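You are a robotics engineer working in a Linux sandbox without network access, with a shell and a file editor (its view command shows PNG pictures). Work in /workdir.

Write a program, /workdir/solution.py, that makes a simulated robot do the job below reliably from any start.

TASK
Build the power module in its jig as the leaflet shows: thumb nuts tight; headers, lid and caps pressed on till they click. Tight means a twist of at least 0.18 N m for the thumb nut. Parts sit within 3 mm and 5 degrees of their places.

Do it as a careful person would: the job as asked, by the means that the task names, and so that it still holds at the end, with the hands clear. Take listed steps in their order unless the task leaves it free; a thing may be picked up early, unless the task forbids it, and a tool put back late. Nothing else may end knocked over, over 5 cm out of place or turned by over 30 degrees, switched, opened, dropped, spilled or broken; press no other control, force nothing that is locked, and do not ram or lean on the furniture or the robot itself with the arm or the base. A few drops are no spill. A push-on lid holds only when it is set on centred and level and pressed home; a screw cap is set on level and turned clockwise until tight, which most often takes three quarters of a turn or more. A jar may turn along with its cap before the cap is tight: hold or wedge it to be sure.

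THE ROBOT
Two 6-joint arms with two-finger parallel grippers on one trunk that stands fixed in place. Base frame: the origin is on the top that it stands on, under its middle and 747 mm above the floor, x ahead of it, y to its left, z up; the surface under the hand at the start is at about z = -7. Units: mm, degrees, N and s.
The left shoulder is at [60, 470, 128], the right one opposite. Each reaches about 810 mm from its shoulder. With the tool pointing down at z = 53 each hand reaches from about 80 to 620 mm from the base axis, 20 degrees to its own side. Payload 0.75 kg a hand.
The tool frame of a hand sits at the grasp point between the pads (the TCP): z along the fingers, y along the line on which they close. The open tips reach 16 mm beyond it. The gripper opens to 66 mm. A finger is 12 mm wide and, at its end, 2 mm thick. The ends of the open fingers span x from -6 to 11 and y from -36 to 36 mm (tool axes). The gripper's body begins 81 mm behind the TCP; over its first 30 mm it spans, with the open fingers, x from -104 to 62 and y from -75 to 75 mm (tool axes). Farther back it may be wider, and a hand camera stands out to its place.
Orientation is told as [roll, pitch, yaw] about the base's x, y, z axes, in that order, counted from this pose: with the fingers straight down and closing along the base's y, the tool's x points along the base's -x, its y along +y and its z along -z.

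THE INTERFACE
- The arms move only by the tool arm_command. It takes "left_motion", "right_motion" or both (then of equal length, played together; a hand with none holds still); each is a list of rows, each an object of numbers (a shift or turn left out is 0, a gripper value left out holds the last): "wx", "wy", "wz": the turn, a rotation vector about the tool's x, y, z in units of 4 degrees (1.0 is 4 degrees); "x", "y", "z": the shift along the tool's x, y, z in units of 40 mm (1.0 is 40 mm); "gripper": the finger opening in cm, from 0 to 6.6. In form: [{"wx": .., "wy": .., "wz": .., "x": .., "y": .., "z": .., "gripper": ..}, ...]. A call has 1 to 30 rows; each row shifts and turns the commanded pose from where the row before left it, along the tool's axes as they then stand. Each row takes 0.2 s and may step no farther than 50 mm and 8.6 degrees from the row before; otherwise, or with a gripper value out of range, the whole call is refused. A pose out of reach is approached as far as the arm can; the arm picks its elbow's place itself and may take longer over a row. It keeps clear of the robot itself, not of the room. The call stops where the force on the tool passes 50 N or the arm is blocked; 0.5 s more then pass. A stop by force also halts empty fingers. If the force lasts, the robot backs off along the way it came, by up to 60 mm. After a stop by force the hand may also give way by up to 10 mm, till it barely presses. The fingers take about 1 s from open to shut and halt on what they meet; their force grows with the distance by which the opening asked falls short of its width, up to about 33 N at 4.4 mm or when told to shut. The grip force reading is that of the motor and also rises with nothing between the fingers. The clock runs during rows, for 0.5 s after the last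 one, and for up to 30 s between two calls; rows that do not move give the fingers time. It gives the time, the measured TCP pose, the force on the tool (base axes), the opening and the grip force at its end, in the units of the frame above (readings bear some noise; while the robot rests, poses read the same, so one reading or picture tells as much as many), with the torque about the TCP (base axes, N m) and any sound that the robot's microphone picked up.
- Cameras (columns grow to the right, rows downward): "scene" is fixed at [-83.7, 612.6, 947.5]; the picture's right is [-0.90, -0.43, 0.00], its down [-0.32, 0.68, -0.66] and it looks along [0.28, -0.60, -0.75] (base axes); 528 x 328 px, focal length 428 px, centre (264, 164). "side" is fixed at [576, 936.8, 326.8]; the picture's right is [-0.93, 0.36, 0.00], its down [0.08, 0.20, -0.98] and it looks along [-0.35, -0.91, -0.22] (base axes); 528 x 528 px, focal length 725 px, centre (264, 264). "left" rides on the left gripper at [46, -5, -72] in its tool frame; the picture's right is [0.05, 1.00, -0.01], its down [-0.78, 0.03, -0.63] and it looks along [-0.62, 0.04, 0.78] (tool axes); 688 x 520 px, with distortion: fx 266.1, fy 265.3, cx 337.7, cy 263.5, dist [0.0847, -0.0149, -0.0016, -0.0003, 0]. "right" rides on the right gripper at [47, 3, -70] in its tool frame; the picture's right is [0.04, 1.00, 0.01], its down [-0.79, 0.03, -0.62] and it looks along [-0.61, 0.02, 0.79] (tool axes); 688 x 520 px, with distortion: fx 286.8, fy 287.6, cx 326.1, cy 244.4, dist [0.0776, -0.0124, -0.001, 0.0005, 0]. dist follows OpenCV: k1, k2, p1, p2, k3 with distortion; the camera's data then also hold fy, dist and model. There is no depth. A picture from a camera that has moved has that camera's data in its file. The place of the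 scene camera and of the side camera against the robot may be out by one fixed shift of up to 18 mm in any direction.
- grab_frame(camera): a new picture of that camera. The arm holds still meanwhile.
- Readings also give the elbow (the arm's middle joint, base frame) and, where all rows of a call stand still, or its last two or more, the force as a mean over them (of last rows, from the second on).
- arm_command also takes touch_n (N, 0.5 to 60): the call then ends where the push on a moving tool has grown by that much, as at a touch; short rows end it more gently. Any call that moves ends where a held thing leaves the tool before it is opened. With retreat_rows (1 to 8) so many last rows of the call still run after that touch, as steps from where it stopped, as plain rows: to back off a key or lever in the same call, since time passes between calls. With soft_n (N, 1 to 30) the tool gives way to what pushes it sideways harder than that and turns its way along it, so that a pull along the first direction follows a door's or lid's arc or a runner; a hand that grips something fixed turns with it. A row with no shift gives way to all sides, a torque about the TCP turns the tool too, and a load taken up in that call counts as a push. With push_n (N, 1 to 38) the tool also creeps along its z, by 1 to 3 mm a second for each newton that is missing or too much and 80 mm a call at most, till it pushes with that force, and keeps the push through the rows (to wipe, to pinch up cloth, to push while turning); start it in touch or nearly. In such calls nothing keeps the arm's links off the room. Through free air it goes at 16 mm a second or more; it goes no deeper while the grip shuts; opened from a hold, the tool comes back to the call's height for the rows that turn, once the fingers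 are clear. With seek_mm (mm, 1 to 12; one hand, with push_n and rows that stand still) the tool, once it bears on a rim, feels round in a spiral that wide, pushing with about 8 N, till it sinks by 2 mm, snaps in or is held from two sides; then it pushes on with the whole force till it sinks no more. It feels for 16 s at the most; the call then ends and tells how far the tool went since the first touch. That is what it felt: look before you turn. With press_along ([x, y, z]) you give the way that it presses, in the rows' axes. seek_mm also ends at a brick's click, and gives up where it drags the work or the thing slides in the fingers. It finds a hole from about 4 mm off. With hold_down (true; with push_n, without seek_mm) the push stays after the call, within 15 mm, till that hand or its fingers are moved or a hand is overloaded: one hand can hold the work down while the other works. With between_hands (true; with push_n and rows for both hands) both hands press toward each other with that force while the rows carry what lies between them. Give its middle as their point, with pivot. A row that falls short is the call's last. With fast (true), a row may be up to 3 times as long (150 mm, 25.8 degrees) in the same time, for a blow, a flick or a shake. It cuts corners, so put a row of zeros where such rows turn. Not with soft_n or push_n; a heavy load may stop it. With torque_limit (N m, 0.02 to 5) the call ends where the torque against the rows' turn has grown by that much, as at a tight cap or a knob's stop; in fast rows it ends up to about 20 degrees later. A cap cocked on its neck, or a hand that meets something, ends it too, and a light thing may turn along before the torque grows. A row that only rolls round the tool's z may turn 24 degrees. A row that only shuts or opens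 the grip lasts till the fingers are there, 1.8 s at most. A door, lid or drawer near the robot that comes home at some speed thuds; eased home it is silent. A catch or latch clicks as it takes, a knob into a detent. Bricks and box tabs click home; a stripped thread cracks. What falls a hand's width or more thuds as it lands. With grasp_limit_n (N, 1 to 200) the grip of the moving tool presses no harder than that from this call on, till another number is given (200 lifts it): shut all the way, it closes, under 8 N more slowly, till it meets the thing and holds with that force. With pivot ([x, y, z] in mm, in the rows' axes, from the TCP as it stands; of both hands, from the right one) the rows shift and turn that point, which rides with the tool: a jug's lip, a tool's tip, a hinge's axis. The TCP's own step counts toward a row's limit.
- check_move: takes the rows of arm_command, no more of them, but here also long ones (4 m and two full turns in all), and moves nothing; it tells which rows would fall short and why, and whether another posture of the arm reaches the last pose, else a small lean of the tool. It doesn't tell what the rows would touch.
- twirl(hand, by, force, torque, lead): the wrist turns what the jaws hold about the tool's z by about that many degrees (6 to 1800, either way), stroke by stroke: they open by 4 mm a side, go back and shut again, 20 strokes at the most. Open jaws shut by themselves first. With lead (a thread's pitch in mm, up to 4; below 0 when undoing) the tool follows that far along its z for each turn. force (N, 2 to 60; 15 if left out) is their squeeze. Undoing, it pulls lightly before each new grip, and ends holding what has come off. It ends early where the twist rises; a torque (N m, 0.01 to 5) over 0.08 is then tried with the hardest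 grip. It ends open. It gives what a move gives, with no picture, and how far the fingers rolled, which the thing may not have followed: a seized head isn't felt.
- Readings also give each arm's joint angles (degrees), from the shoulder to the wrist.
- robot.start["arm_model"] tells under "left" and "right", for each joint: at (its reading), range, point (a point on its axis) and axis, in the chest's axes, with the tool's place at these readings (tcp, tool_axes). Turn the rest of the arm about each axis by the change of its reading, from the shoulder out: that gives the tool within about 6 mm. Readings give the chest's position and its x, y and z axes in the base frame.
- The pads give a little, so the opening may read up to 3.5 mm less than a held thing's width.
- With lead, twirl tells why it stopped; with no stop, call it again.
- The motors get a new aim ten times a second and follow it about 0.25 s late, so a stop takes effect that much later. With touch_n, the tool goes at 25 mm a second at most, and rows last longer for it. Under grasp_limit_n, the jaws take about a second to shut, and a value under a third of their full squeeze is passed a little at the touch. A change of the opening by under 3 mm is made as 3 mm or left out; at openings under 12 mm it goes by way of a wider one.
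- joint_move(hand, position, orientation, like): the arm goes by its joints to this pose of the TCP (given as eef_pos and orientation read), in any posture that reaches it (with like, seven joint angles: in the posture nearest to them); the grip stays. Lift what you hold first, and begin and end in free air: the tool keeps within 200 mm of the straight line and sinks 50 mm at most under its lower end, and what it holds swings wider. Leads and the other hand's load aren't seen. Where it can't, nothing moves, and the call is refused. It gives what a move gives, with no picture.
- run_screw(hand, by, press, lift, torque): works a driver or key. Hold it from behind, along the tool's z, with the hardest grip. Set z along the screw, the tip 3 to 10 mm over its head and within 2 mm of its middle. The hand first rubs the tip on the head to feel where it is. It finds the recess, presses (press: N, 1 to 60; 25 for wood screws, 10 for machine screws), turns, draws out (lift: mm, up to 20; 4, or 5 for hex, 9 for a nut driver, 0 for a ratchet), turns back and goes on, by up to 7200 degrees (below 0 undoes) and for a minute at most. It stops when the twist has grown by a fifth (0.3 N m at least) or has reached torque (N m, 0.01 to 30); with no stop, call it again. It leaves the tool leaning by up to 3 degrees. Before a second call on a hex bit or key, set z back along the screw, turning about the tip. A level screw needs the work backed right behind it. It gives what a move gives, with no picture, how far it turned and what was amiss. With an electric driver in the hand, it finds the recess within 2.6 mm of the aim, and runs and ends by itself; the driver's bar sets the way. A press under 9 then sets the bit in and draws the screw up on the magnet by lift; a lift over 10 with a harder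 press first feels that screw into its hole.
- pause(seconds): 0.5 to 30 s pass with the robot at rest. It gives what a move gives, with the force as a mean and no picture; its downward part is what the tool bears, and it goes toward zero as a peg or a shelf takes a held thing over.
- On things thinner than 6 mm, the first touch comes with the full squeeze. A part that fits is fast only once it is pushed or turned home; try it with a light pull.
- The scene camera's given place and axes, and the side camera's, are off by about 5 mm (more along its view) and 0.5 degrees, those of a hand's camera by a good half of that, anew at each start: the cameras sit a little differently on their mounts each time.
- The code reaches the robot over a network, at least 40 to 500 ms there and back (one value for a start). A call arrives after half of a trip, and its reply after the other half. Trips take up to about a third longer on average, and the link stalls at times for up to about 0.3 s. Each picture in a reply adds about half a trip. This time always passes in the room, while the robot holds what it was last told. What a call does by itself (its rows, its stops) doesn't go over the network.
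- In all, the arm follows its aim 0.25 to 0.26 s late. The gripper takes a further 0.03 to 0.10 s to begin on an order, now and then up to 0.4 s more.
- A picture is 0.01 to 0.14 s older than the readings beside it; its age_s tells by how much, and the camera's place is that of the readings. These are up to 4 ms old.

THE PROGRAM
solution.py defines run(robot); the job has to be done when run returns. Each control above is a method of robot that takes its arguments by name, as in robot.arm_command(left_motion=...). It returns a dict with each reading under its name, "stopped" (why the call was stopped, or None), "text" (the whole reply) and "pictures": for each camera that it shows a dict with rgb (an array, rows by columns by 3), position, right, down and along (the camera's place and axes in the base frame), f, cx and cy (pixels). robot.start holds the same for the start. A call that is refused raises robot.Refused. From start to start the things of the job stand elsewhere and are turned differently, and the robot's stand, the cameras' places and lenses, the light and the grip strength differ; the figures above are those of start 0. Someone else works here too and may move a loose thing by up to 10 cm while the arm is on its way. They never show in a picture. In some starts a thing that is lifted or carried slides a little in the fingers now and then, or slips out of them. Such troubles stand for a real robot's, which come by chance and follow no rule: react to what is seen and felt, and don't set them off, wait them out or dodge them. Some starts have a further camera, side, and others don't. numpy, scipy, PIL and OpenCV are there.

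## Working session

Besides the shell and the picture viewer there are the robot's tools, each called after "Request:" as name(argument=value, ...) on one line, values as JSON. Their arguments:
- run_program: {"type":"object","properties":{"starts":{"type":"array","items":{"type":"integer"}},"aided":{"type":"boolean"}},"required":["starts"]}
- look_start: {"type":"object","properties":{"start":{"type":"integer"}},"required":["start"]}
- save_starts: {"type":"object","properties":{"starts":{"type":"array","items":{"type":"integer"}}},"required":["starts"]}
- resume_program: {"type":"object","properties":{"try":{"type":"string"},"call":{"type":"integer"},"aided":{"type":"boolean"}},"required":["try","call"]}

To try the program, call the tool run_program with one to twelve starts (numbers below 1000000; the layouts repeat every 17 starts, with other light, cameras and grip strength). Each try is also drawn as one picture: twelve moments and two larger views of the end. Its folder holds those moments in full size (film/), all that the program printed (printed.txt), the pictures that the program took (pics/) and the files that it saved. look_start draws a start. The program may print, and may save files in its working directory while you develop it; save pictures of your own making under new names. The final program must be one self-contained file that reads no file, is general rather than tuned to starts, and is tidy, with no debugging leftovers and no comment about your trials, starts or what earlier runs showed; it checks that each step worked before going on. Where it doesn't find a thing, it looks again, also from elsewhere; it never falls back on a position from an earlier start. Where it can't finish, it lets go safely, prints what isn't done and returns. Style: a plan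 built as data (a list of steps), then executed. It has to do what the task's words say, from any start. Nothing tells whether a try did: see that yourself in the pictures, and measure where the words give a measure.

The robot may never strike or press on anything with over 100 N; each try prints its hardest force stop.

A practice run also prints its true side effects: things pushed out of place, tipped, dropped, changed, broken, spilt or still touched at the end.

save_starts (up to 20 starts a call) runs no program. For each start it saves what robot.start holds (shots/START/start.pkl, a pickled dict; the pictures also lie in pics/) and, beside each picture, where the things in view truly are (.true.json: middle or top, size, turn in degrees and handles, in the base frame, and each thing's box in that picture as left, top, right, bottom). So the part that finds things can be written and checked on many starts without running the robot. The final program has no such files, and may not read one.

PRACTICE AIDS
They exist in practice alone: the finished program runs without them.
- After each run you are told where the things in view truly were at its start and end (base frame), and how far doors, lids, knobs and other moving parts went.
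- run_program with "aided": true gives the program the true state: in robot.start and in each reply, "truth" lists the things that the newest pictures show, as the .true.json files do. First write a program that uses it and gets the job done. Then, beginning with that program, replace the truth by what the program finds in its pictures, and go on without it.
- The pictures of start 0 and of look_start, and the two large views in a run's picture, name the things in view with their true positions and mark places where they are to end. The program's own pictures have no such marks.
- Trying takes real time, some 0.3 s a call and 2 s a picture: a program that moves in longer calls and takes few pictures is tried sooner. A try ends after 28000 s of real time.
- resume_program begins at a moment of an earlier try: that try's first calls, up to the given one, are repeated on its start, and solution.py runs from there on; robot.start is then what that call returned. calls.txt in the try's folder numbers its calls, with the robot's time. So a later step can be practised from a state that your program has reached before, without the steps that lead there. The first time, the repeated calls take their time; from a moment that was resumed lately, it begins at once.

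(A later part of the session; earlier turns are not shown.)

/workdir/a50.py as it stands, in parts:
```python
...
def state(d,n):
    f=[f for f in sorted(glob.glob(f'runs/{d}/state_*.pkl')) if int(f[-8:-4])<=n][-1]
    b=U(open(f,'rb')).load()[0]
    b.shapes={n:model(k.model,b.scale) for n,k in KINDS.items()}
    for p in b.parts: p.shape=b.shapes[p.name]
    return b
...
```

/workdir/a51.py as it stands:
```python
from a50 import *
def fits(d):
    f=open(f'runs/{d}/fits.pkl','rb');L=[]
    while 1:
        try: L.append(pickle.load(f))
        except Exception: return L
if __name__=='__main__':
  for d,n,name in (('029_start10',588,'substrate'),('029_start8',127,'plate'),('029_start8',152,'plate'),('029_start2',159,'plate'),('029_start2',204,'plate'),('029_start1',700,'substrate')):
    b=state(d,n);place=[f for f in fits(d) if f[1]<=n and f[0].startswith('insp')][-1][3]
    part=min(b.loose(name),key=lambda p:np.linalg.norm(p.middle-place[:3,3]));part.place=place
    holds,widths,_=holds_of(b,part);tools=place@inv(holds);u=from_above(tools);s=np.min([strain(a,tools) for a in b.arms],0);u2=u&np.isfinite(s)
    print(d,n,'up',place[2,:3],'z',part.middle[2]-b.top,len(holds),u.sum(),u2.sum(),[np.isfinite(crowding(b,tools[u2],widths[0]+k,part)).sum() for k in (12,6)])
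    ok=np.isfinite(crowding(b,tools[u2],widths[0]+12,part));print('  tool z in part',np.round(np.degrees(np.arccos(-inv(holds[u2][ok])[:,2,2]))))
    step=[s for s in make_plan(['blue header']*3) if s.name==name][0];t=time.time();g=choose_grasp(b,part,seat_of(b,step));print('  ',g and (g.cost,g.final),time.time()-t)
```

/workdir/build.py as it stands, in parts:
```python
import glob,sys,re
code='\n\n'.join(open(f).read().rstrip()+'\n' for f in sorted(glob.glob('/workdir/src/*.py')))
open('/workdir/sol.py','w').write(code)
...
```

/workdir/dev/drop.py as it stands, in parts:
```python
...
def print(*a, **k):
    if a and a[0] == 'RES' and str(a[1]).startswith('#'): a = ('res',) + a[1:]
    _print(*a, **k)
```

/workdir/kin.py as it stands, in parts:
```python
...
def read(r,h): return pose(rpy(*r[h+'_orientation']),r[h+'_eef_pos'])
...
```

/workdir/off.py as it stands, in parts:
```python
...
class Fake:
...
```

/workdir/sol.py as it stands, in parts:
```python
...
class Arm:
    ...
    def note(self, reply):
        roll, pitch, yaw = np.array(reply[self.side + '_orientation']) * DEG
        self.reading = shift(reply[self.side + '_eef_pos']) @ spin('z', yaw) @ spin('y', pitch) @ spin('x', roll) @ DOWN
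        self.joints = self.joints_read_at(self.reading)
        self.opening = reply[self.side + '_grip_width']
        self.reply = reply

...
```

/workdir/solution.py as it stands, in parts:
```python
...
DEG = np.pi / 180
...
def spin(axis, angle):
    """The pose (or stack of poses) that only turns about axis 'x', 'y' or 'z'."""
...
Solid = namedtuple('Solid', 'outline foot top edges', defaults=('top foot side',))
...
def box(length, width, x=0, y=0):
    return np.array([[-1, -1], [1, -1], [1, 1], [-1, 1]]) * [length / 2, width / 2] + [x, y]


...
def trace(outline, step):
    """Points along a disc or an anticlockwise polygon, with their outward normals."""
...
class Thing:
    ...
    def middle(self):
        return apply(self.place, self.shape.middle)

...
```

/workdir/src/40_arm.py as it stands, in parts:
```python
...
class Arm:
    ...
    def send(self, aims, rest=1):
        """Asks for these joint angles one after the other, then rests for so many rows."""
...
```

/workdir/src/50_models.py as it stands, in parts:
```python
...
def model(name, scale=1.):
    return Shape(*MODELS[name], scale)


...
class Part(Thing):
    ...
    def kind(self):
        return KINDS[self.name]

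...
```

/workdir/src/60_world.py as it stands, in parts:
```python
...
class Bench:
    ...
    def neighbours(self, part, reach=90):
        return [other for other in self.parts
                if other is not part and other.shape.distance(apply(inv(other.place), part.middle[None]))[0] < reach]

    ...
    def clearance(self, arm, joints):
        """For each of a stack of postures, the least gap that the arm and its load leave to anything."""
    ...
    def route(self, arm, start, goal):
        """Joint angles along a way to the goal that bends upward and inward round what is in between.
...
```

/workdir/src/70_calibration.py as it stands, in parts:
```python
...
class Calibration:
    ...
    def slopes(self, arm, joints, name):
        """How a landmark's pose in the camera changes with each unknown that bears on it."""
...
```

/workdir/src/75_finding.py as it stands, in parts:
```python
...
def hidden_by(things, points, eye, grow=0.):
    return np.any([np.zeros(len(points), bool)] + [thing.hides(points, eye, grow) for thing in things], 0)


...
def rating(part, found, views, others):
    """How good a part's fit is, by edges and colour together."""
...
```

```bash
cd /workdir && cat a63.py && ls src && wc -l src/*.py && grep -n "def route" -A95 src/*.py | head -220
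```

```text
from a51 import *
d='032_start72';rb=Fake('runs/'+d);b=state(d,100);b.parts=[];b.unknown_height=55
n=73;side='left' if 'left_motion' in rb.L[n][1] else 'right';arm=b.arms[side=='right']
m=n
while rb.L[m+1][0]=='arm_command': m+=1
arm.note(rb.L[m][2]);goal=arm.joints;arm.note([q for _,_,q in rb.L[:n] if 'left_eef_pos' in q][-1])
K=b.route(arm,arm.joints,goal);print(' '.join(str(v) for v in arm.tool_at(K)[:,:3,3].round().astype(int)))
print(b.clearance(arm,np.linspace(K[:-1],K[1:],30)).min(0).round())
F=dict(b.fixtures)
for k in F: b.fixtures={k:F[k]};print(k,b.clearance(arm,np.linspace(K[:-1],K[1:],30)).min().round(),end='; ')
10_geometry.py
20_hand.py
30_vision.py
40_arm.py
50_models.py
60_world.py
70_calibration.py
75_finding.py
78_survey.py
80_grasping.py
82_looking.py
85_handling.py
90_steps.py
   211 src/10_geometry.py
    30 src/20_hand.py
   217 src/30_vision.py
   263 src/40_arm.py
    92 src/50_models.py
   162 src/60_world.py
   133 src/70_calibration.py
   146 src/75_finding.py
   121 src/78_survey.py
   201 src/80_grasping.py
   168 src/82_looking.py
   242 src/85_handling.py
   214 src/90_steps.py
  2200 total
src/60_world.py:90:    def route(self, arm, start, goal):
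src/60_world.py-91-        """Joint angles along a way to the goal that bends upward and inward round what is in between.
src/60_world.py-92-
src/60_world.py-93-        Each stage of the direct way has a choice of postures. The legs between those of the cheapest
src/60_world.py-94-        chain are then checked as well, and made dearer where they pass nearer to something.
src/60_world.py-95-        """
src/60_world.py-96-        if spare_travel(goal) < -5:
src/60_world.py-97-            raise Trouble(f'a pose is out of the {arm.side} arm\'s reach')
src/60_world.py-98-        count = int((abs(goal - start) / DEG / [4, 4, 5, 12, 10, 15]).max()) + 2
src/60_world.py-99-        stages = np.r_[0, np.arange(count), count - 1]
src/60_world.py-100-        direct = np.linspace(start, goal, count)[stages]
src/60_world.py-101-        rise, pull = grid([0, -50, -25, 12, 25, 45, 70, 100, 140, 190], [0, 35, 80, 140])
src/60_world.py-102-        wrists = links(direct)[4][:, None, :3, 3]
src/60_world.py-103-        wrists = wrists + rise[:, None] * Z - pull[:, None] * unit(wrists * [1, 1, 0])
src/60_world.py-104-        options = np.repeat(direct[:, None], len(rise), 1)
src/60_world.py-105-        options[:, 1:, :3] = joints_for(shift(wrists + HAND * Z))[:, 1:, :3]
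src/60_world.py-106-        gaps = self.clearance(arm, options)
src/60_world.py-107-        gaps[spare_travel(options) < min(0, spare_travel(direct).min()) - .1] = -99
src/60_world.py-108-        wanted = np.minimum(gaps[0, 0] + 14 * stages, gaps[-1, 0] + 14 * stages[::-1]).clip(16 if count > 2 else 0, 28)
src/60_world.py-109-        costs = 30 * np.maximum(wanted[:, None] - gaps, 0) ** 2 + (12 if self.held else 2) * rise + 4 * pull
src/60_world.py-110-        legs = (rise[:, None] - rise) ** 2 + (pull[:, None] - pull) ** 2 + costs[1:, None]
src/60_world.py-111-        leg_gaps = {}
src/60_world.py-112-        for _ in range(80):
src/60_world.py-113-            chain = cheapest_chain(legs)
src/60_world.py-114-            if all(leg in leg_gaps for leg in chain):
src/60_world.py-115-                break
src/60_world.py-116-            stage, first, second = new = tuple(np.transpose([leg for leg in chain if leg not in leg_gaps]))
src/60_world.py-117-            here, there = options[stage, first], options[stage + 1, second]
src/60_world.py-118-            samples = 5 + int(np.nan_to_num(abs(there - here)[:, :3]).max() / DEG)
src/60_world.py-119-            between = self.clearance(arm, np.linspace(here, there, samples)[1:-1]).min(0)
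src/60_world.py-120-            at_ends = np.min([wanted[stage], wanted[stage + 1], gaps[stage, first], gaps[stage + 1, second]], 0)
src/60_world.py-121-            legs[new] += 200 * np.maximum(at_ends - between - 2, 0) ** 2
src/60_world.py-122-            leg_gaps.update(zip(zip(*new), np.minimum(between, gaps[stage + 1, second])))
src/60_world.py-123-        needed = np.minimum(min(gaps[0, 0], 3) + 5 * stages, min(gaps[-1, 0], 3) + 5 * stages[::-1]).clip(max=8) - 3
src/60_world.py-124-        if any(leg_gaps[leg] < needed[leg[0]:leg[0] + 2].min() for leg in chain):
src/60_world.py-125-            raise Trouble(f'the {arm.side} arm has no free way')
src/60_world.py-126-        return np.array([start] + [options[stage + 1, second] for stage, _, second in chain])
src/60_world.py-127-
src/60_world.py-128-    def travel(self, arm, goal):
src/60_world.py-129-        """Takes the arm to these joint angles, slower where it is near to things; the other arm first makes room."""
src/60_world.py-130-        if goal is not self.PARKED:
src/60_world.py-131-            self.park(*[other for other in self.arms if other is not arm])
src/60_world.py-132-            self.busy = arm
src/60_world.py-133-        try:
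src/60_world.py-134-            knots = self.route(arm, arm.joints, goal)
src/60_world.py-135-        except Trouble:
src/60_world.py-136-            print('  by way of park', robot_n())  #D
src/60_world.py-137-            knots = np.vstack([self.route(arm, arm.joints, self.PARKED), self.route(arm, self.PARKED, goal)])
src/60_world.py-138-        tools = arm.tool_at(knots)
src/60_world.py-139-        steps = np.array([untwist(step) for step in inv(tools[:-1]) @ tools[1:]])
src/60_world.py-140-        gaps = self.clearance(arm, knots)
src/60_world.py-141-        pace = np.clip(1.4 * np.minimum(gaps[:-1], gaps[1:]), 16, 32 if self.held else 40)
src/60_world.py-142-        rows = np.maximum(np.linalg.norm(steps[:, :3], axis=1) / pace, np.linalg.norm(steps[:, 3:], axis=1) / (7.6 * DEG))
src/60_world.py-143-        along = np.r_[0, np.cumsum(rows + 1e-6)]
src/60_world.py-144-        ease = min(.4, along[-1] / 2)
src/60_world.py-145-        times = np.r_[np.linspace(ease, along[-1] - ease, int(np.ceil(along[-1] - 2 * ease)) + 1), along[-1]]
src/60_world.py-146-        g = self.clearance(arm, np.array([np.interp(np.linspace(0, along[-1], 3 + int(4 * along[-1])), along, joint) for joint in knots.T]).T)  #D
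src/60_world.py-147-        if g.min() < min(9, g[0] - 1, g[-1] - 1): print('RES narrow', robot_n(), g[0].round(1), g.min().round(1), g[-1].round(1))  #D
src/60_world.py-148-        arm.follow(np.array([np.interp(times, along, joint) for joint in knots.T]).T)
src/60_world.py-149-
src/60_world.py-150-    def park(self, *arms):
src/60_world.py-151-        for arm in arms:
src/60_world.py-152-            if abs(arm.joints - self.PARKED).max() > 5 * DEG:
src/60_world.py-153-                self.travel(arm, self.PARKED)
src/60_world.py-154-
src/60_world.py-155-    def viewpoints(self, arm, target, distances, slants, bearings, gap=18):
src/60_world.py-156-        """Postures from which the hand camera has the target in the free part of its picture."""
src/60_world.py-157-        distance, slant, bearing, roll = grid(distances, slants, bearings, around(12))
src/60_world.py-158-        gaze = (shift(target) @ spin('z', bearing) @ spin('y', slant * DEG) @ shift(np.outer(distance, Z))
src/60_world.py-159-                @ DOWN @ spin('z', roll))
src/60_world.py-160-        joints = arm.solve(gaze @ spin('y', 20 * DEG) @ shift(-arm.eye[:3, 3]))
src/60_world.py-161-        joints = joints[spare_travel(joints) > 2]
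src/60_world.py-162-        return joints[self.clearance(arm, joints) > gap] if len(joints) else joints
```

```bash
cd /workdir && sed -n 1,90p src/60_world.py && cat a51.py | head -60
```

```text
# ---------------------------------------------------------------- the bench, and moving about on it

def cheapest_chain(legs):
    """The legs (stage, from, to) that lead from choice 0 back to choice 0 at the least sum of these costs."""
    total, came_from = np.where(np.arange(legs.shape[1]) > 0, np.inf, 0), []
    for costs in legs:
        came_from.append((total[:, None] + costs).argmin(0))
        total = (total[:, None] + costs).min(0)
    chosen = [0]
    for earlier in came_from[::-1]:
        chosen.insert(0, earlier[chosen[0]])
    return list(zip(range(len(legs)), chosen, chosen[1:]))


class Bench:
    """What is known of the things on the bench, and both arms' ways between them."""

    PARKED = np.array([0, -14, 100, 0, 90, 0]) * DEG

    def __init__(self, robot):
        self.arms = [Arm(robot, side) for side in ('left', 'right')]
        self.top, self.scale = -5., .96
        self.fixtures = {arm.side + ' arm': Thing('arm base', model('arm base'), arm.shoulder @ spin('z', -arm.sign * 90 * DEG))
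                         for arm in self.arms}
        self.fixtures['trunk'] = Thing('trunk', model('trunk'), np.eye(4))
        self.shapes, self.parts, self.lost = {}, [], []
        self.busy = self.arms[0]    # the arm that has worked last; the other one is parked
        self.held = None            # the grasp, while a hand holds a part
        self.unknown_height = 55.   # how high things may stand that haven't been seen yet

    def missing(self, score=0.):
        """The kinds of which not every part is known with at least this score."""
        return [name for name, kind in KINDS.items()
                if sum(part.name == name and part.score >= score for part in self.parts) < kind.count]

    def add(self, part):
        """Takes in a part that was found; of two in one place, or one too many, the worst fit goes."""
        def in_its_place(other):
            return np.linalg.norm(other.middle - part.middle) < 10 and (other.name == part.name or not other.seated)

        self.parts.append(part)
        for rivals, room in ((in_its_place, 1), (lambda other: other.name == part.name, part.kind.count)):
            for other in sorted(filter(rivals, self.parts), key=lambda other: -other.score - other.seated)[room:]:
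                self.parts.remove(other)

    def lose(self, part):
        """Forgets a part that isn't where it was thought to be; if it surely was there, the search begins there."""
        self.parts.remove(part)
        if part.score >= SURE_FIT:
            self.lost.append(part)

    def loose(self, name):
        return [part for part in self.parts if part.name == name and not part.seated]

    def neighbours(self, part, reach=90):
        return [other for other in self.parts
                if other is not part and other.shape.distance(apply(inv(other.place), part.middle[None]))[0] < reach]

    def distance(self, points, ignore=()):
        """How far each point is from the nearest thing, up to 60 mm."""
        flat = points.reshape(-1, 3)
        nearest = np.minimum(flat[:, 2] - self.top - self.unknown_height, 80)
        for thing in [*self.fixtures.values(), *self.parts]:
            if thing not in ignore and not (self.held and thing is self.held.part):
                skin = apply(thing.place, thing.shape.skin)
                near = np.flatnonzero(flat[:, 2] < skin[:, 2].max() + 60)
                near = near[((flat[near] > skin.min(0) - 70) & (flat[near] < skin.max(0) + 70)).all(1)]
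                nearest[near] = np.minimum(nearest[near], thing.shape.distance(apply(inv(thing.place), flat[near])))
        return nearest.reshape(points.shape[:-1])

    def floor(self, point, reach):
        """The height of what is fixed in place under a point, or within reach of it."""
        x, y, z = grid(np.linspace(-reach, reach, 11), np.linspace(-reach, reach, 3), np.arange(1, 60))
        column = np.c_[x + point[0], y + point[1], z + self.top]
        firm = [self.fixtures[name] for name in LANDMARKS] + [part for part in self.parts if part.seated]
        inside = np.any([thing.shape.distance(apply(inv(thing.place), column)) < 0 for thing in firm], 0)
        return column[inside, 2].max(initial=self.top)

    def clearance(self, arm, joints):
        """For each of a stack of postures, the least gap that the arm and its load leave to anything."""
        balls = coarse_hand_balls(arm.opening)
        if self.held:
            skin = apply(self.held.hold, self.held.part.shape.skin)
            balls = np.vstack([balls, at_height(skin[::1 + len(skin) // 60], 0)])
        frames = arm.frames_at(np.nan_to_num(joints))
        forearm = apply(frames[2], np.outer([120, 180, 240], Z))
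        return np.min([(self.distance(apply(frames[6], balls[:, :3])) - balls[:, 3]).min(-1),
                       self.distance(forearm).min(-1) - 36, own_gap(joints, arm.opening)], 0)

    def route(self, arm, start, goal):
from a50 import *
def fits(d):
    f=open(f'runs/{d}/fits.pkl','rb');L=[]
    while 1:
        try: L.append(pickle.load(f))
        except Exception: return L
if __name__=='__main__':
  for d,n,name in (('029_start10',588,'substrate'),('029_start8',127,'plate'),('029_start8',152,'plate'),('029_start2',159,'plate'),('029_start2',204,'plate'),('029_start1',700,'substrate')):
    b=state(d,n);place=[f for f in fits(d) if f[1]<=n and f[0].startswith('insp')][-1][3]
    part=min(b.loose(name),key=lambda p:np.linalg.norm(p.middle-place[:3,3]));part.place=place
    holds,widths,_=holds_of(b,part);tools=place@inv(holds);u=from_above(tools);s=np.min([strain(a,tools) for a in b.arms],0);u2=u&np.isfinite(s)
    print(d,n,'up',place[2,:3],'z',part.middle[2]-b.top,len(holds),u.sum(),u2.sum(),[np.isfinite(crowding(b,tools[u2],widths[0]+k,part)).sum() for k in (12,6)])
    ok=np.isfinite(crowding(b,tools[u2],widths[0]+12,part));print('  tool z in part',np.round(np.degrees(np.arccos(-inv(holds[u2][ok])[:,2,2]))))
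    step=[s for s in make_plan(['blue header']*3) if s.name==name][0];t=time.time();g=choose_grasp(b,part,seat_of(b,step));print('  ',g and (g.cost,g.final),time.time()-t)
```

```bash
cd /workdir && cat > a64.py <<'E'
from a51 import *
import time
d='032_start72';rb=Fake('runs/'+d);b=state(d,100);b.parts=[];b.unknown_height=55
n=73;side='left' if 'left_motion' in rb.L[n][1] else 'right';arm=b.arms[side=='right']
m=n
while rb.L[m+1][0]=='arm_command': m+=1
arm.note(rb.L[m][2]);goal=arm.joints;arm.note([q for _,_,q in rb.L[:n] if 'left_eef_pos' in q][-1])
print(np.degrees(arm.joints).round(),np.degrees(goal).round(), b.clearance(arm,np.array([arm.joints,goal])))
for nm,s,g in(('direct',arm.joints,goal),('a',arm.joints,b.PARKED),('b',b.PARKED,goal)):
    t=time.time()
    try:
        K=b.route(arm,s,g);print(nm,len(K),b.clearance(arm,np.linspace(K[:-1],K[1:],30)).min(0).round(),time.time()-t)
    except Exception as e: print(nm,repr(e),time.time()-t)
E
python3 a64.py
```

```text
[ 83.  44.  33. -20. 111. -74.] [104.  -5. 103. -21.  83. -89.] [34.45 23.57]
direct Trouble('the right arm has no free way') 0.2938261032104492
a 24 [34. 34. 38. 38. 38. 38. 38. 38. 38. 38. 38. 38. 38. 38. 38. 38. 38. 38. 38. 38. 38. 38. 38.] 0.03813457489013672
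b 30 [38. 38. 38. 38. 38. 38. 38. 38. 38. 38. 38. 38. 38. 38. 38. 38. 38. 38. 38. 38. 38. 38. 38. 38. 38. 38. 38. 32. 24.] 0.05013251304626465
```

```bash
cd /workdir && cp -r src src_bak_1540 && awk 'length>124{print FILENAME":"FNR": "length": "$0}' src/*.py | grep -v '#D$'
```

```text
src/30_vision.py:102: 132:         return steps[best] + between, usable[line, best] * peak ** 2 / (peak ** 2 + 40), (clipped * contrast * abs(contrast)).sum(1)
src/30_vision.py:180: 139:             matches[index] = [slope, offset + normals @ jump + slope[:, :3] @ slacks[index, :3], weight, offset - glare * slacks[index, 3]]
src/40_arm.py:260: 130:         self.send([*(aim + angle * DEG * np.c_[0 * star, 0 * star, 0 * star, np.cos(star), np.sin(star), np.sin(2 * star)]), aim])
src/50_models.py:34: 129:     'trunk': ([Solid(Disc(112), -20, 45), Solid(box(80, 80), 45, 105), Solid(box(150, 64, TRUNK_FRONT - 75), 105, 700)], [], 30),
src/60_world.py:23: 128:         self.fixtures = {arm.side + ' arm': Thing('arm base', model('arm base'), arm.shoulder @ spin('z', -arm.sign * 90 * DEG))
src/70_calibration.py:49: 126:         return np.sqrt(np.trace(slopes @ self.covariance[np.ix_(columns, columns)] @ slopes.T)) * 300 / np.linalg.norm(middle)
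src/70_calibration.py:126: 131:         floors = np.hstack([sheet(self.bench.fixtures[name].place @ shift(5.5 * Z), 180, 220, 12) for name in list(LANDMARKS)[1:]])
src/70_calibration.py:131: 127:             arm.grey = np.nanmedian([picture.colours_at(floors) for picture in self.pictures if picture.arm is arm], (0, 1, 2))
src/75_finding.py:34: 130:             yield Spot(picture, colour, middles[k], at, stats[k, 2:4].max() / 2, area, hue, distance * (1 + slant ** 2 + 2 * cut))
src/75_finding.py:58: 136:         if unseen < .5 and distance < 480 and slant < 70 * DEG and not hidden_by(bench.fixtures.values(), middle[None] + 4 * Z, eye)[0]:
src/75_finding.py:77: 129:     """Fits a loose part to the views and rates the fit; colour in front of seated parts only counts for a part that is known."""
src/75_finding.py:80: 134:     return found._replace(score=rating(part, found, views, [other for other in others if not (other.seated and part in bench.parts)]))
src/75_finding.py:103: 126:         (thing.shape.distance(apply(inv(thing.place), skin)) < 0).mean() > .1 for thing in map(bench.fixtures.get, LANDMARKS))
src/75_finding.py:138: 128:         alike = [part for part in bench.parts if part.kind.colour == spot.colour and part.score >= SURE_FIT and not part.seated]
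src/78_survey.py:5: 136: JIG_MARKS = (('white', (0, -40, 10), 300, 1500), ('white', (0, 0, BED), 3000, 8000), ('warm', (-65, -38.3, 10), 60, 300))   # with areas
src/78_survey.py:92: 139:             bench.travel(arm, postures[np.argmin(2 * askew + abs(tools[:, :3, 0] @ guess[:3, 0]) + abs(postures - arm.joints).max(1) / 5)])
src/80_grasping.py:94: 128:     return sum(np.isfinite(crowding(bench, tools[usable & (widths == width)], width + 12, part)).sum() for width in set(widths))
src/80_grasping.py:167: 127:             return Grasp(part, bench.arms[arm], holds[hold], widths[hold], part.place, places[way[1]], len(way) == 2, to_go[0])
src/82_looking.py:10: 125:     postures = bench.viewpoints(arm, part.middle, 110 + size * np.array([.5, 1.2, 1.2]) + [0, 0, 70], (0, 20, 40), around(8))
src/82_looking.py:15: 127:         apart = np.min([0 * sides[:, 0] + .9] + [angle_between(sides, old.camera[:3, 3] - part.middle) for old in pictures], 0)
src/82_looking.py:16: 130:         bench.travel(arm, postures[np.argmin(abs(postures - arm.joints).max(1) + np.linalg.norm(sides, axis=1) / 50 - 4 * apart)])
src/82_looking.py:108: 143:         choice = next((k for k in np.argsort(effort) if askew[k] < 62 * DEG and not hidden_by(others, face[None, :3, 3], eyes[k], 1)[0]), None)
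src/82_looking.py:120: 139:         return max((measure(bench, part, views, (3, 3, 2, 5, 5, 8), slide=10, move=move) for move in moves), key=lambda found: found.score)
src/82_looking.py:127: 127:         found = best_fit([end @ spin('x', 9 * a * DEG) @ spin('y', 9 * b * DEG) for end in ends for a in THREE for b in THREE])
src/82_looking.py:159: 133:         found = max((fit(part.shape, start, views, (2, 2, 4, 4, 4, 3), (6, 4, 3, 2, 2), bench.neighbours(part)) for start in starts),
src/85_handling.py:59: 136:         best = max((fit(shape, twist(np.r_[depth * Z, turn * DEG]) @ hold, views, (.4, .4, 1, 1, 3, 1), (8, 6, 4, 3, 2, 2), slide=reach)
src/85_handling.py:185: 129:     costs = [strain(arm, tools) + abs(np.nan_to_num(arm.solve(tools)[:, 5])) / 3 + (arm is not bench.busy) for arm in bench.arms]
src/85_handling.py:200: 129:         gaps, holds = bench.distance(track, [part, *loose]), count_holds(bench, part, lying_flat(bench, part, part.middle + way))
```

```bash
cd /workdir && grep -v '#D$' src/90_steps.py; sed -n 1,30p solution.py
```

```text
# ---------------------------------------------------------------- the plan and its steps

class Step(namedtuple('Step', 'action name seat')):
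    """What is done, to which part, and where that sits on the jig's block at nominal size."""

    def __str__(self):
        return f'{self.action.__name__.replace("_", " ")} the {self.name}'


TIGHT = .18         # N m
THREAD_PITCH = 1.
STROKE = 270        # degrees that the wrist turns a nut in one grip

# Heights of a model over its seat: where it first meets it, where it is brought, and where it may be
# let go if it stalls. A model that can catch just short of its seat is at last rocked by these angles.
Entry = namedtuple('Entry', 'first goal enough rocking', defaults=[()])
ENTRIES = {'plate': (20.5, 0, 1.6), 'housing': (16.5, 0, 2, (.85, .6)), 'nut': (10.5, 5.8, 7.4), 'substrate': (16, 0, 3),
           'header': (7.6, 1.6, 3.2), 'lid': (27.5, 12, 16), 'cap': (10.2, 1.7, 3.3)}

# How far beside and over its seat a model may lie, and how far turned, before it is fastened.
LOOSE_FIT = {'plate': (2.2, .8, 4), 'housing': (2.2, .6, 4), 'nut': (2.2, 8, 12), 'substrate': (2.2, 2.5, 4),
             'header': (2.2, 3.4, 7), 'lid': (3.3, 4.5, 4), 'cap': (2.2, 3.5, 7)}


def seat_of(bench, step):
    """The step's seat in the base frame; what goes into the housing follows where that truly sits."""
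    block = bench.fixtures['jig'].place @ shift(BED * bench.scale * Z)
    housing = [part.place for part in bench.parts if part.name == 'housing' and part.seated]
    if housing and step.name not in ('plate', 'housing', 'nut'):
        block = block @ twist(untwist(inv(block) @ housing[0]) * [1, 1, 0, 0, 0, 1])
    return block @ shift(np.multiply(step.seat, bench.scale))


def part_on(bench, step):
    """The part of the step's kind that is on its seat, rightly or not, if any."""
    return next((part for part in bench.parts if part.name == step.name
                 and np.linalg.norm((part.place - seat_of(bench, step))[:2, 3]) < 6), None)


def take(bench, name, target):
    """Gets a part of this kind into a hand, so held that it can be brought to the target."""
    if not bench.loose(name):
        raise GiveUp(f'no {name} was found')
    part = min(bench.loose(name), key=lambda part: np.linalg.norm(part.middle - target[:3, 3]))
    for _ in range(5):
        arm = nearest_arm(bench, part.middle)
        pictures = inspect(bench, arm, part)
        if part.kind.model in ('header', 'cap') and not part.ends_known:
            check_ends(bench, arm, part)
        grasp = choose_grasp(bench, part, target)
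        if not grasp:
            drag_clear(bench, part)
            raise Trouble(f'there was no way to take the {name} where it lay')
        grasp.arm.tried += [place @ inv(grasp.hold) for place in (grasp.origin, grasp.target)]
        pick(bench, grasp, pictures if grasp.arm is arm else inspect(bench, grasp.arm, part))
        if grasp.final:
            return grasp
        set_down(bench, grasp.target)
    raise Trouble(f'the {name} could not be turned the right way')


def sits_right(bench, part, seat):
    """Whether a part is seen to lie in its seat, ready to be fastened."""
    return np.less(look_at_seat(bench, part, seat), LOOSE_FIT[part.kind.model]).all()


def set_in(bench, step):
    nominal = Entry(*ENTRIES[KINDS[step.name].model])
    entry = Entry(*np.multiply(nominal[:3], bench.scale), nominal.rocking)
    if not part_on(bench, step):
        search(bench, step.name, seat_of(bench, step))
    part, seat = part_on(bench, step), seat_of(bench, step)
    if not (part and (part.seated or sits_right(bench, part, seat))):
        part = take(bench, step.name, shift(entry.goal * Z) @ seat).part
        insert(bench, seat, entry)
        release(bench)
        if not sits_right(bench, part, seat):
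            raise Trouble(f'the {step.name} does not sit right')
    part.seated = True
    return part


def wrist_friction(idle_twists):
    """What the wrist reads while it turns against nothing; rather too much than too little."""
    return max(np.median(idle_twists), .7 * DEAD_BAND[5] / COMPLIANCE[5] / 1000)


def turn_until_snug(arm, idle_twists, free_turn):
    """One stroke on the nut in the fingers, in short steps beyond its free turn; true as soon as it resists."""
    turned_by = 0
    while turned_by < STROKE:
        angle = 90 if turned_by + 90 < free_turn else 22.5
        arm.roll(angle)
        turned_by += angle
        if arm.twist_felt > wrist_friction(idle_twists) + .1:
            return True
        idle_twists.append(arm.twist_felt)
    return False


def firm_twist(arm, friction):
    """Turns the nut in the fingers on in small steps; gives the twist that it has borne three times."""
    twists = [0., 0., 0.]
    while len(twists) < 24 and sorted(twists)[-3] < 1.5 * TIGHT:
        arm.roll(1.5)
        twists.append(arm.twist_felt - friction)
    return sorted(twists)[-3]


def tighten(bench, step):
    nut, seat = set_in(bench, step), seat_of(bench, step)
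    free_turn = ((nut.place - seat)[2, 3] - 1.3) * 360 / THREAD_PITCH
    arm, tool = stand_over(bench, nut, apply(seat, 21 * bench.scale * Z), TIP * Z, 44, around(24))
    wound_back, idle_twists = tool @ spin('z', -140 * DEG - arm.solve(tool)[5]), []
    for _ in range(5):
        arm.roll(3)
        idle_twists.append(arm.twist_felt)
    snug, borne, tight = False, [], False
    for strokes in range(16):
        arm.come_down(wound_back, TIP * Z, 1.5, 2)
        arm.grip(0, grasp_limit_n=200 if snug else 20)
        if arm.opening < 20:
            raise Trouble('the fingers missed the nut')
        if snug:
            borne.append(firm_twist(arm, wrist_friction(idle_twists)))
            snug, tight = borne[-1] > .13, borne[-1] > 1.45 * TIGHT or sum(np.greater(borne, 1.2 * TIGHT)) > 2
        else:
            snug = turn_until_snug(arm, idle_twists, free_turn - strokes * STROKE)
        arm.relax()
        arm.grip(44)
        if tight:
            break
    arm.line(shift(45 * Z) @ arm.tool)
    if look_at_seat(bench, nut, seat)[1] > 1.3 or not tight:
        raise Trouble('the nut is not yet tight on the housing')


def press_home(bench, step):
    part, seat = set_in(bench, step), seat_of(bench, step)
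    opening = PITCH * bench.scale - 2 if step.name == 'lid' else 0
    top = apply(part.place, part.shape.high * Z)
    turns = around(12) if step.name == 'cap' else np.radians([75, 90, 105, 255, 270, 285])
    arm, tool = stand_over(bench, part, top + 3 * Z, TIP, opening, turns)
    arm.come_down(tool, TIP, .9, 3)
    clicks = arm.clicks
    arm.nudge(-4 * Z)
    for _ in range(14):
        if arm.clicks > clicks or arm.force_felt > 43:
            break
        arm.nudge((top - apply(arm.tool, TIP)) * [1, 1, 0] - .4 * Z, 4)
    clicked, pressed_hard = arm.clicks > clicks, arm.force_felt > 38
    arm.relax()
    arm.line(shift(30 * Z) @ arm.tool)
    beside, over, turn = look_at_seat(bench, part, seat)
    part.seated = beside < 2.5 and turn < 5 and (clicked and over < 2.5 or pressed_hard and over < .6)
    if not part.seated:
        raise Trouble(f'the {step.name} has not clicked home')


def make_plan(headers):
    """The leaflet's steps, given its headers from left to right."""
    parts = [('plate', (0, 0, 0), None), ('housing', (0, 0, 4), None)]
    parts += [('nut', (k * STUD_X, 0, 10), tighten) for k in BOTH]
    parts += [('substrate', (k * PITCH, 6.5, 4), None) for k in THREE]
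    parts += [(name, (k * PITCH, -20.4, 12.4), press_home) for k, name in zip(THREE, headers)]
    parts += [('lid', (0, 6.2, 13.2), press_home)]
    parts += [('cap', (k * PITCH, 14.7, 30.5), press_home) for k in THREE]
    return [Step(action, name, seat) for name, seat, fasten in parts for action in (set_in, fasten) if action]


def get_ready(bench):
    """Looks over the bench and reads the leaflet; gives the plan."""
    pictures = look_round(bench)
    plan = make_plan(read_leaflet(bench, pictures))
    discover(bench, pictures)
    bench.unknown_height = 0.
    return plan


def persevere(bench, what, action, *arguments):
    """Does something; after any trouble, or a reckoning with no result, tries it anew with the hand posed otherwise."""
    for arm in bench.arms:
        arm.tried = []
    for attempt in range(12):
        try:
            if attempt:
                recover(bench)
            return action(bench, *arguments)
        except (Trouble, ValueError, IndexError, cv2.error) as trouble:
            print(f'{what}: {trouble}')
    raise GiveUp(f'"{what}" went wrong time and again')


def run(robot):
    bench, to_do = Bench(robot), ['everything']
    try:
        to_do = persevere(bench, 'get ready', get_ready)
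        while to_do:
            persevere(bench, to_do[0], to_do[0].action, to_do[0])
            del to_do[0]
        print('The power module is built.')
    except GiveUp as reason:
        print(f'Given up, as {reason}. Not done:', ', '.join(map(str, to_do)))
    with contextlib.suppress(GiveUp):
        persevere(bench, 'withdraw', withdraw)
"""Builds the power module in its jig, as the leaflet shows.

The hand cameras first calibrate both arms against the jig. Every part is then found by its
colour, measured by fitting the edges of its model, carried to its seat and checked there.
Lengths are in mm, forces in N; a "place" is a 4 x 4 pose in the base frame.
"""
import contextlib
import itertools
import re
from collections import namedtuple
from dataclasses import dataclass

import cv2
import numpy as np

DEG = np.pi / 180
X, Y, Z = np.eye(3)


# ---------------------------------------------------------------- geometry

def unit(v):
    return v / (np.linalg.norm(v, axis=-1, keepdims=True) + 1e-12)


def shift(offset):
    """The pose (or stack of poses) that only shifts."""
    offset = np.asarray(offset, float)
    pose = np.tile(np.eye(4), offset.shape[:-1] + (1, 1))
    pose[..., :3, 3] = offset
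```

```bash
cd /workdir && python3 build.py >/dev/null && cp solution.py /tmp/before.py && cat > /tmp/e1.py <<'E'
import re
def wrap(f,marker,indent):
    """break the line before `marker`"""
    p='/workdir/src/'+f;s=open(p).read()
    a,b=marker.split('|')
    assert s.count(a+' '+b)==1,(f,marker,s.count(a+' '+b))
    i=s.index(a+' '+b);ls=s.rfind('\n',0,i)+1;head=s[ls:i+len(a)]
    if indent is None:
        st=[]
        for k,c in enumerate(head):
            if c in '([{': st.append(k)
            elif c in ')]}' and st: st.pop()
        assert st,(f,marker)
        indent=st[-1]+1
    open(p,'w').write(s.replace(a+' '+b,a+'\n'+' '*indent+b))
def sub(f,a,b):
    p='/workdir/src/'+f;s=open(p).read();assert s.count(a)==1,(f,a);open(p,'w').write(s.replace(a,b))
sub('30_vision.py',"return steps[best] + between, usable[line, best] * peak ** 2 / (peak ** 2 + 40), (clipped * contrast * abs(contrast)).sum(1)",
 "return (steps[best] + between, usable[line, best] * peak ** 2 / (peak ** 2 + 40),\n                (clipped * contrast * abs(contrast)).sum(1))")
wrap('30_vision.py','slacks[index, :3],|weight, offset - glare',None)
sub('40_arm.py',"self.send([*(aim + angle * DEG * np.c_[0 * star, 0 * star, 0 * star, np.cos(star), np.sin(star), np.sin(2 * star)]), aim])",
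 "self.send([*(aim + angle * DEG * np.c_[0 * star, 0 * star, 0 * star,\n                                               np.cos(star), np.sin(star), np.sin(2 * star)]), aim])")
wrap('50_models.py','Solid(box(80, 80), 45, 105),|Solid(box(150',None)
wrap('60_world.py',"model('arm base'),|arm.shoulder",None)
sub('70_calibration.py',"return np.sqrt(np.trace(slopes @ self.covariance[np.ix_(columns, columns)] @ slopes.T)) * 300 / np.linalg.norm(middle)",
 "return (np.sqrt(np.trace(slopes @ self.covariance[np.ix_(columns, columns)] @ slopes.T))\n                * 300 / np.linalg.norm(middle))")
wrap('70_calibration.py','180, 220, 12)|for name in',None)
wrap('70_calibration.py','if picture.arm is arm],|(0, 1, 2))',None)
wrap('75_finding.py','area, hue,|distance * (1',None)
sub('75_finding.py',"if unseen < .5 and distance < 480 and slant < 70 * DEG and not hidden_by(bench.fixtures.values(), middle[None] + 4 * Z, eye)[0]:",
 "if (unseen < .5 and distance < 480 and slant < 70 * DEG\n                and not hidden_by(bench.fixtures.values(), middle[None] + 4 * Z, eye)[0]):")
wrap('75_finding.py','score=rating(part, found, views,|[other for other in others if not (other.seated and',None)
wrap('75_finding.py','< 0).mean() > .1|for thing in map',8)
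wrap('75_finding.py','alike = [part for part in bench.parts|if part.kind.colour',None)
wrap('78_survey.py',"3000, 8000),|('warm'",None)
wrap('78_survey.py','guess[:3, 0])|+ abs(postures - arm.joints).max(1) / 5)',None)
wrap('80_grasping.py','width + 12, part)).sum()|for width in set',None)
wrap('80_grasping.py','places[way[1]],|len(way) == 2',None)
wrap('82_looking.py','+ [0, 0, 70],|(0, 20, 40)',None)
wrap('82_looking.py','[0 * sides[:, 0] + .9]|+ [angle',None)
wrap('82_looking.py','abs(postures - arm.joints).max(1)|+ np.linalg.norm(sides',None)
wrap('82_looking.py','for k in np.argsort(effort)|if askew[k] < 62',None)
wrap('82_looking.py','for move in moves),|key=lambda',None)
wrap('82_looking.py',"spin('y', 9 * b * DEG)|for end in ends",None)
wrap('82_looking.py',"(6, 4, 3, 2, 2), bench.neighbours(part))|for start in starts),",None)
wrap('85_handling.py',"@ hold, views,|(.4, .4, 1",None)
wrap('85_handling.py',"(arm is not bench.busy)|for arm in bench.arms]",None)
E
python3 /tmp/e1.py; grep -n -A3 "for start in starts),$" src/82_looking.py; grep -n -B2 -A3 "gaps, holds = " src/85_handling.py; grep -n -A4 "Fits a loose part" src/75_finding.py
```

```text
166:                     for start in starts),
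167-                    key=lambda found: found.score * found.count / (found.count + 10))
168-        for view in views: snap('seat%.2f' % found.score, view.picture, part.shape, found.place, view.camera, others=bench.neighbours(part))  #D
169-        if found.score > .42:
200-    def promise(way):
201-        track = apply(shift(np.linspace(0, way, 7) + 2 * Z) @ part.place, part.shape.skin)
202:        gaps, holds = bench.distance(track, [part, *loose]), count_holds(bench, part, lying_flat(bench, part, part.middle + way))
203-        return gaps.min() >= min(gaps[0].min(), 0), holds, bench.distance(track, [part]).sum()
204-
205-    loose = [other for other in bench.neighbours(part, part.shape.high[0] + 25) if not other.seated]
79:    """Fits a loose part to the views and rates the fit; colour in front of seated parts only counts for a part that is known."""
80-    others = bench.neighbours(part)
81-    found = fit(part.shape, part.place @ move, views, spread, radii, others, slide)
82-    return found._replace(score=rating(part, found, views,
83-                                       [other for other in others if not (other.seated and part in bench.parts)]))
```

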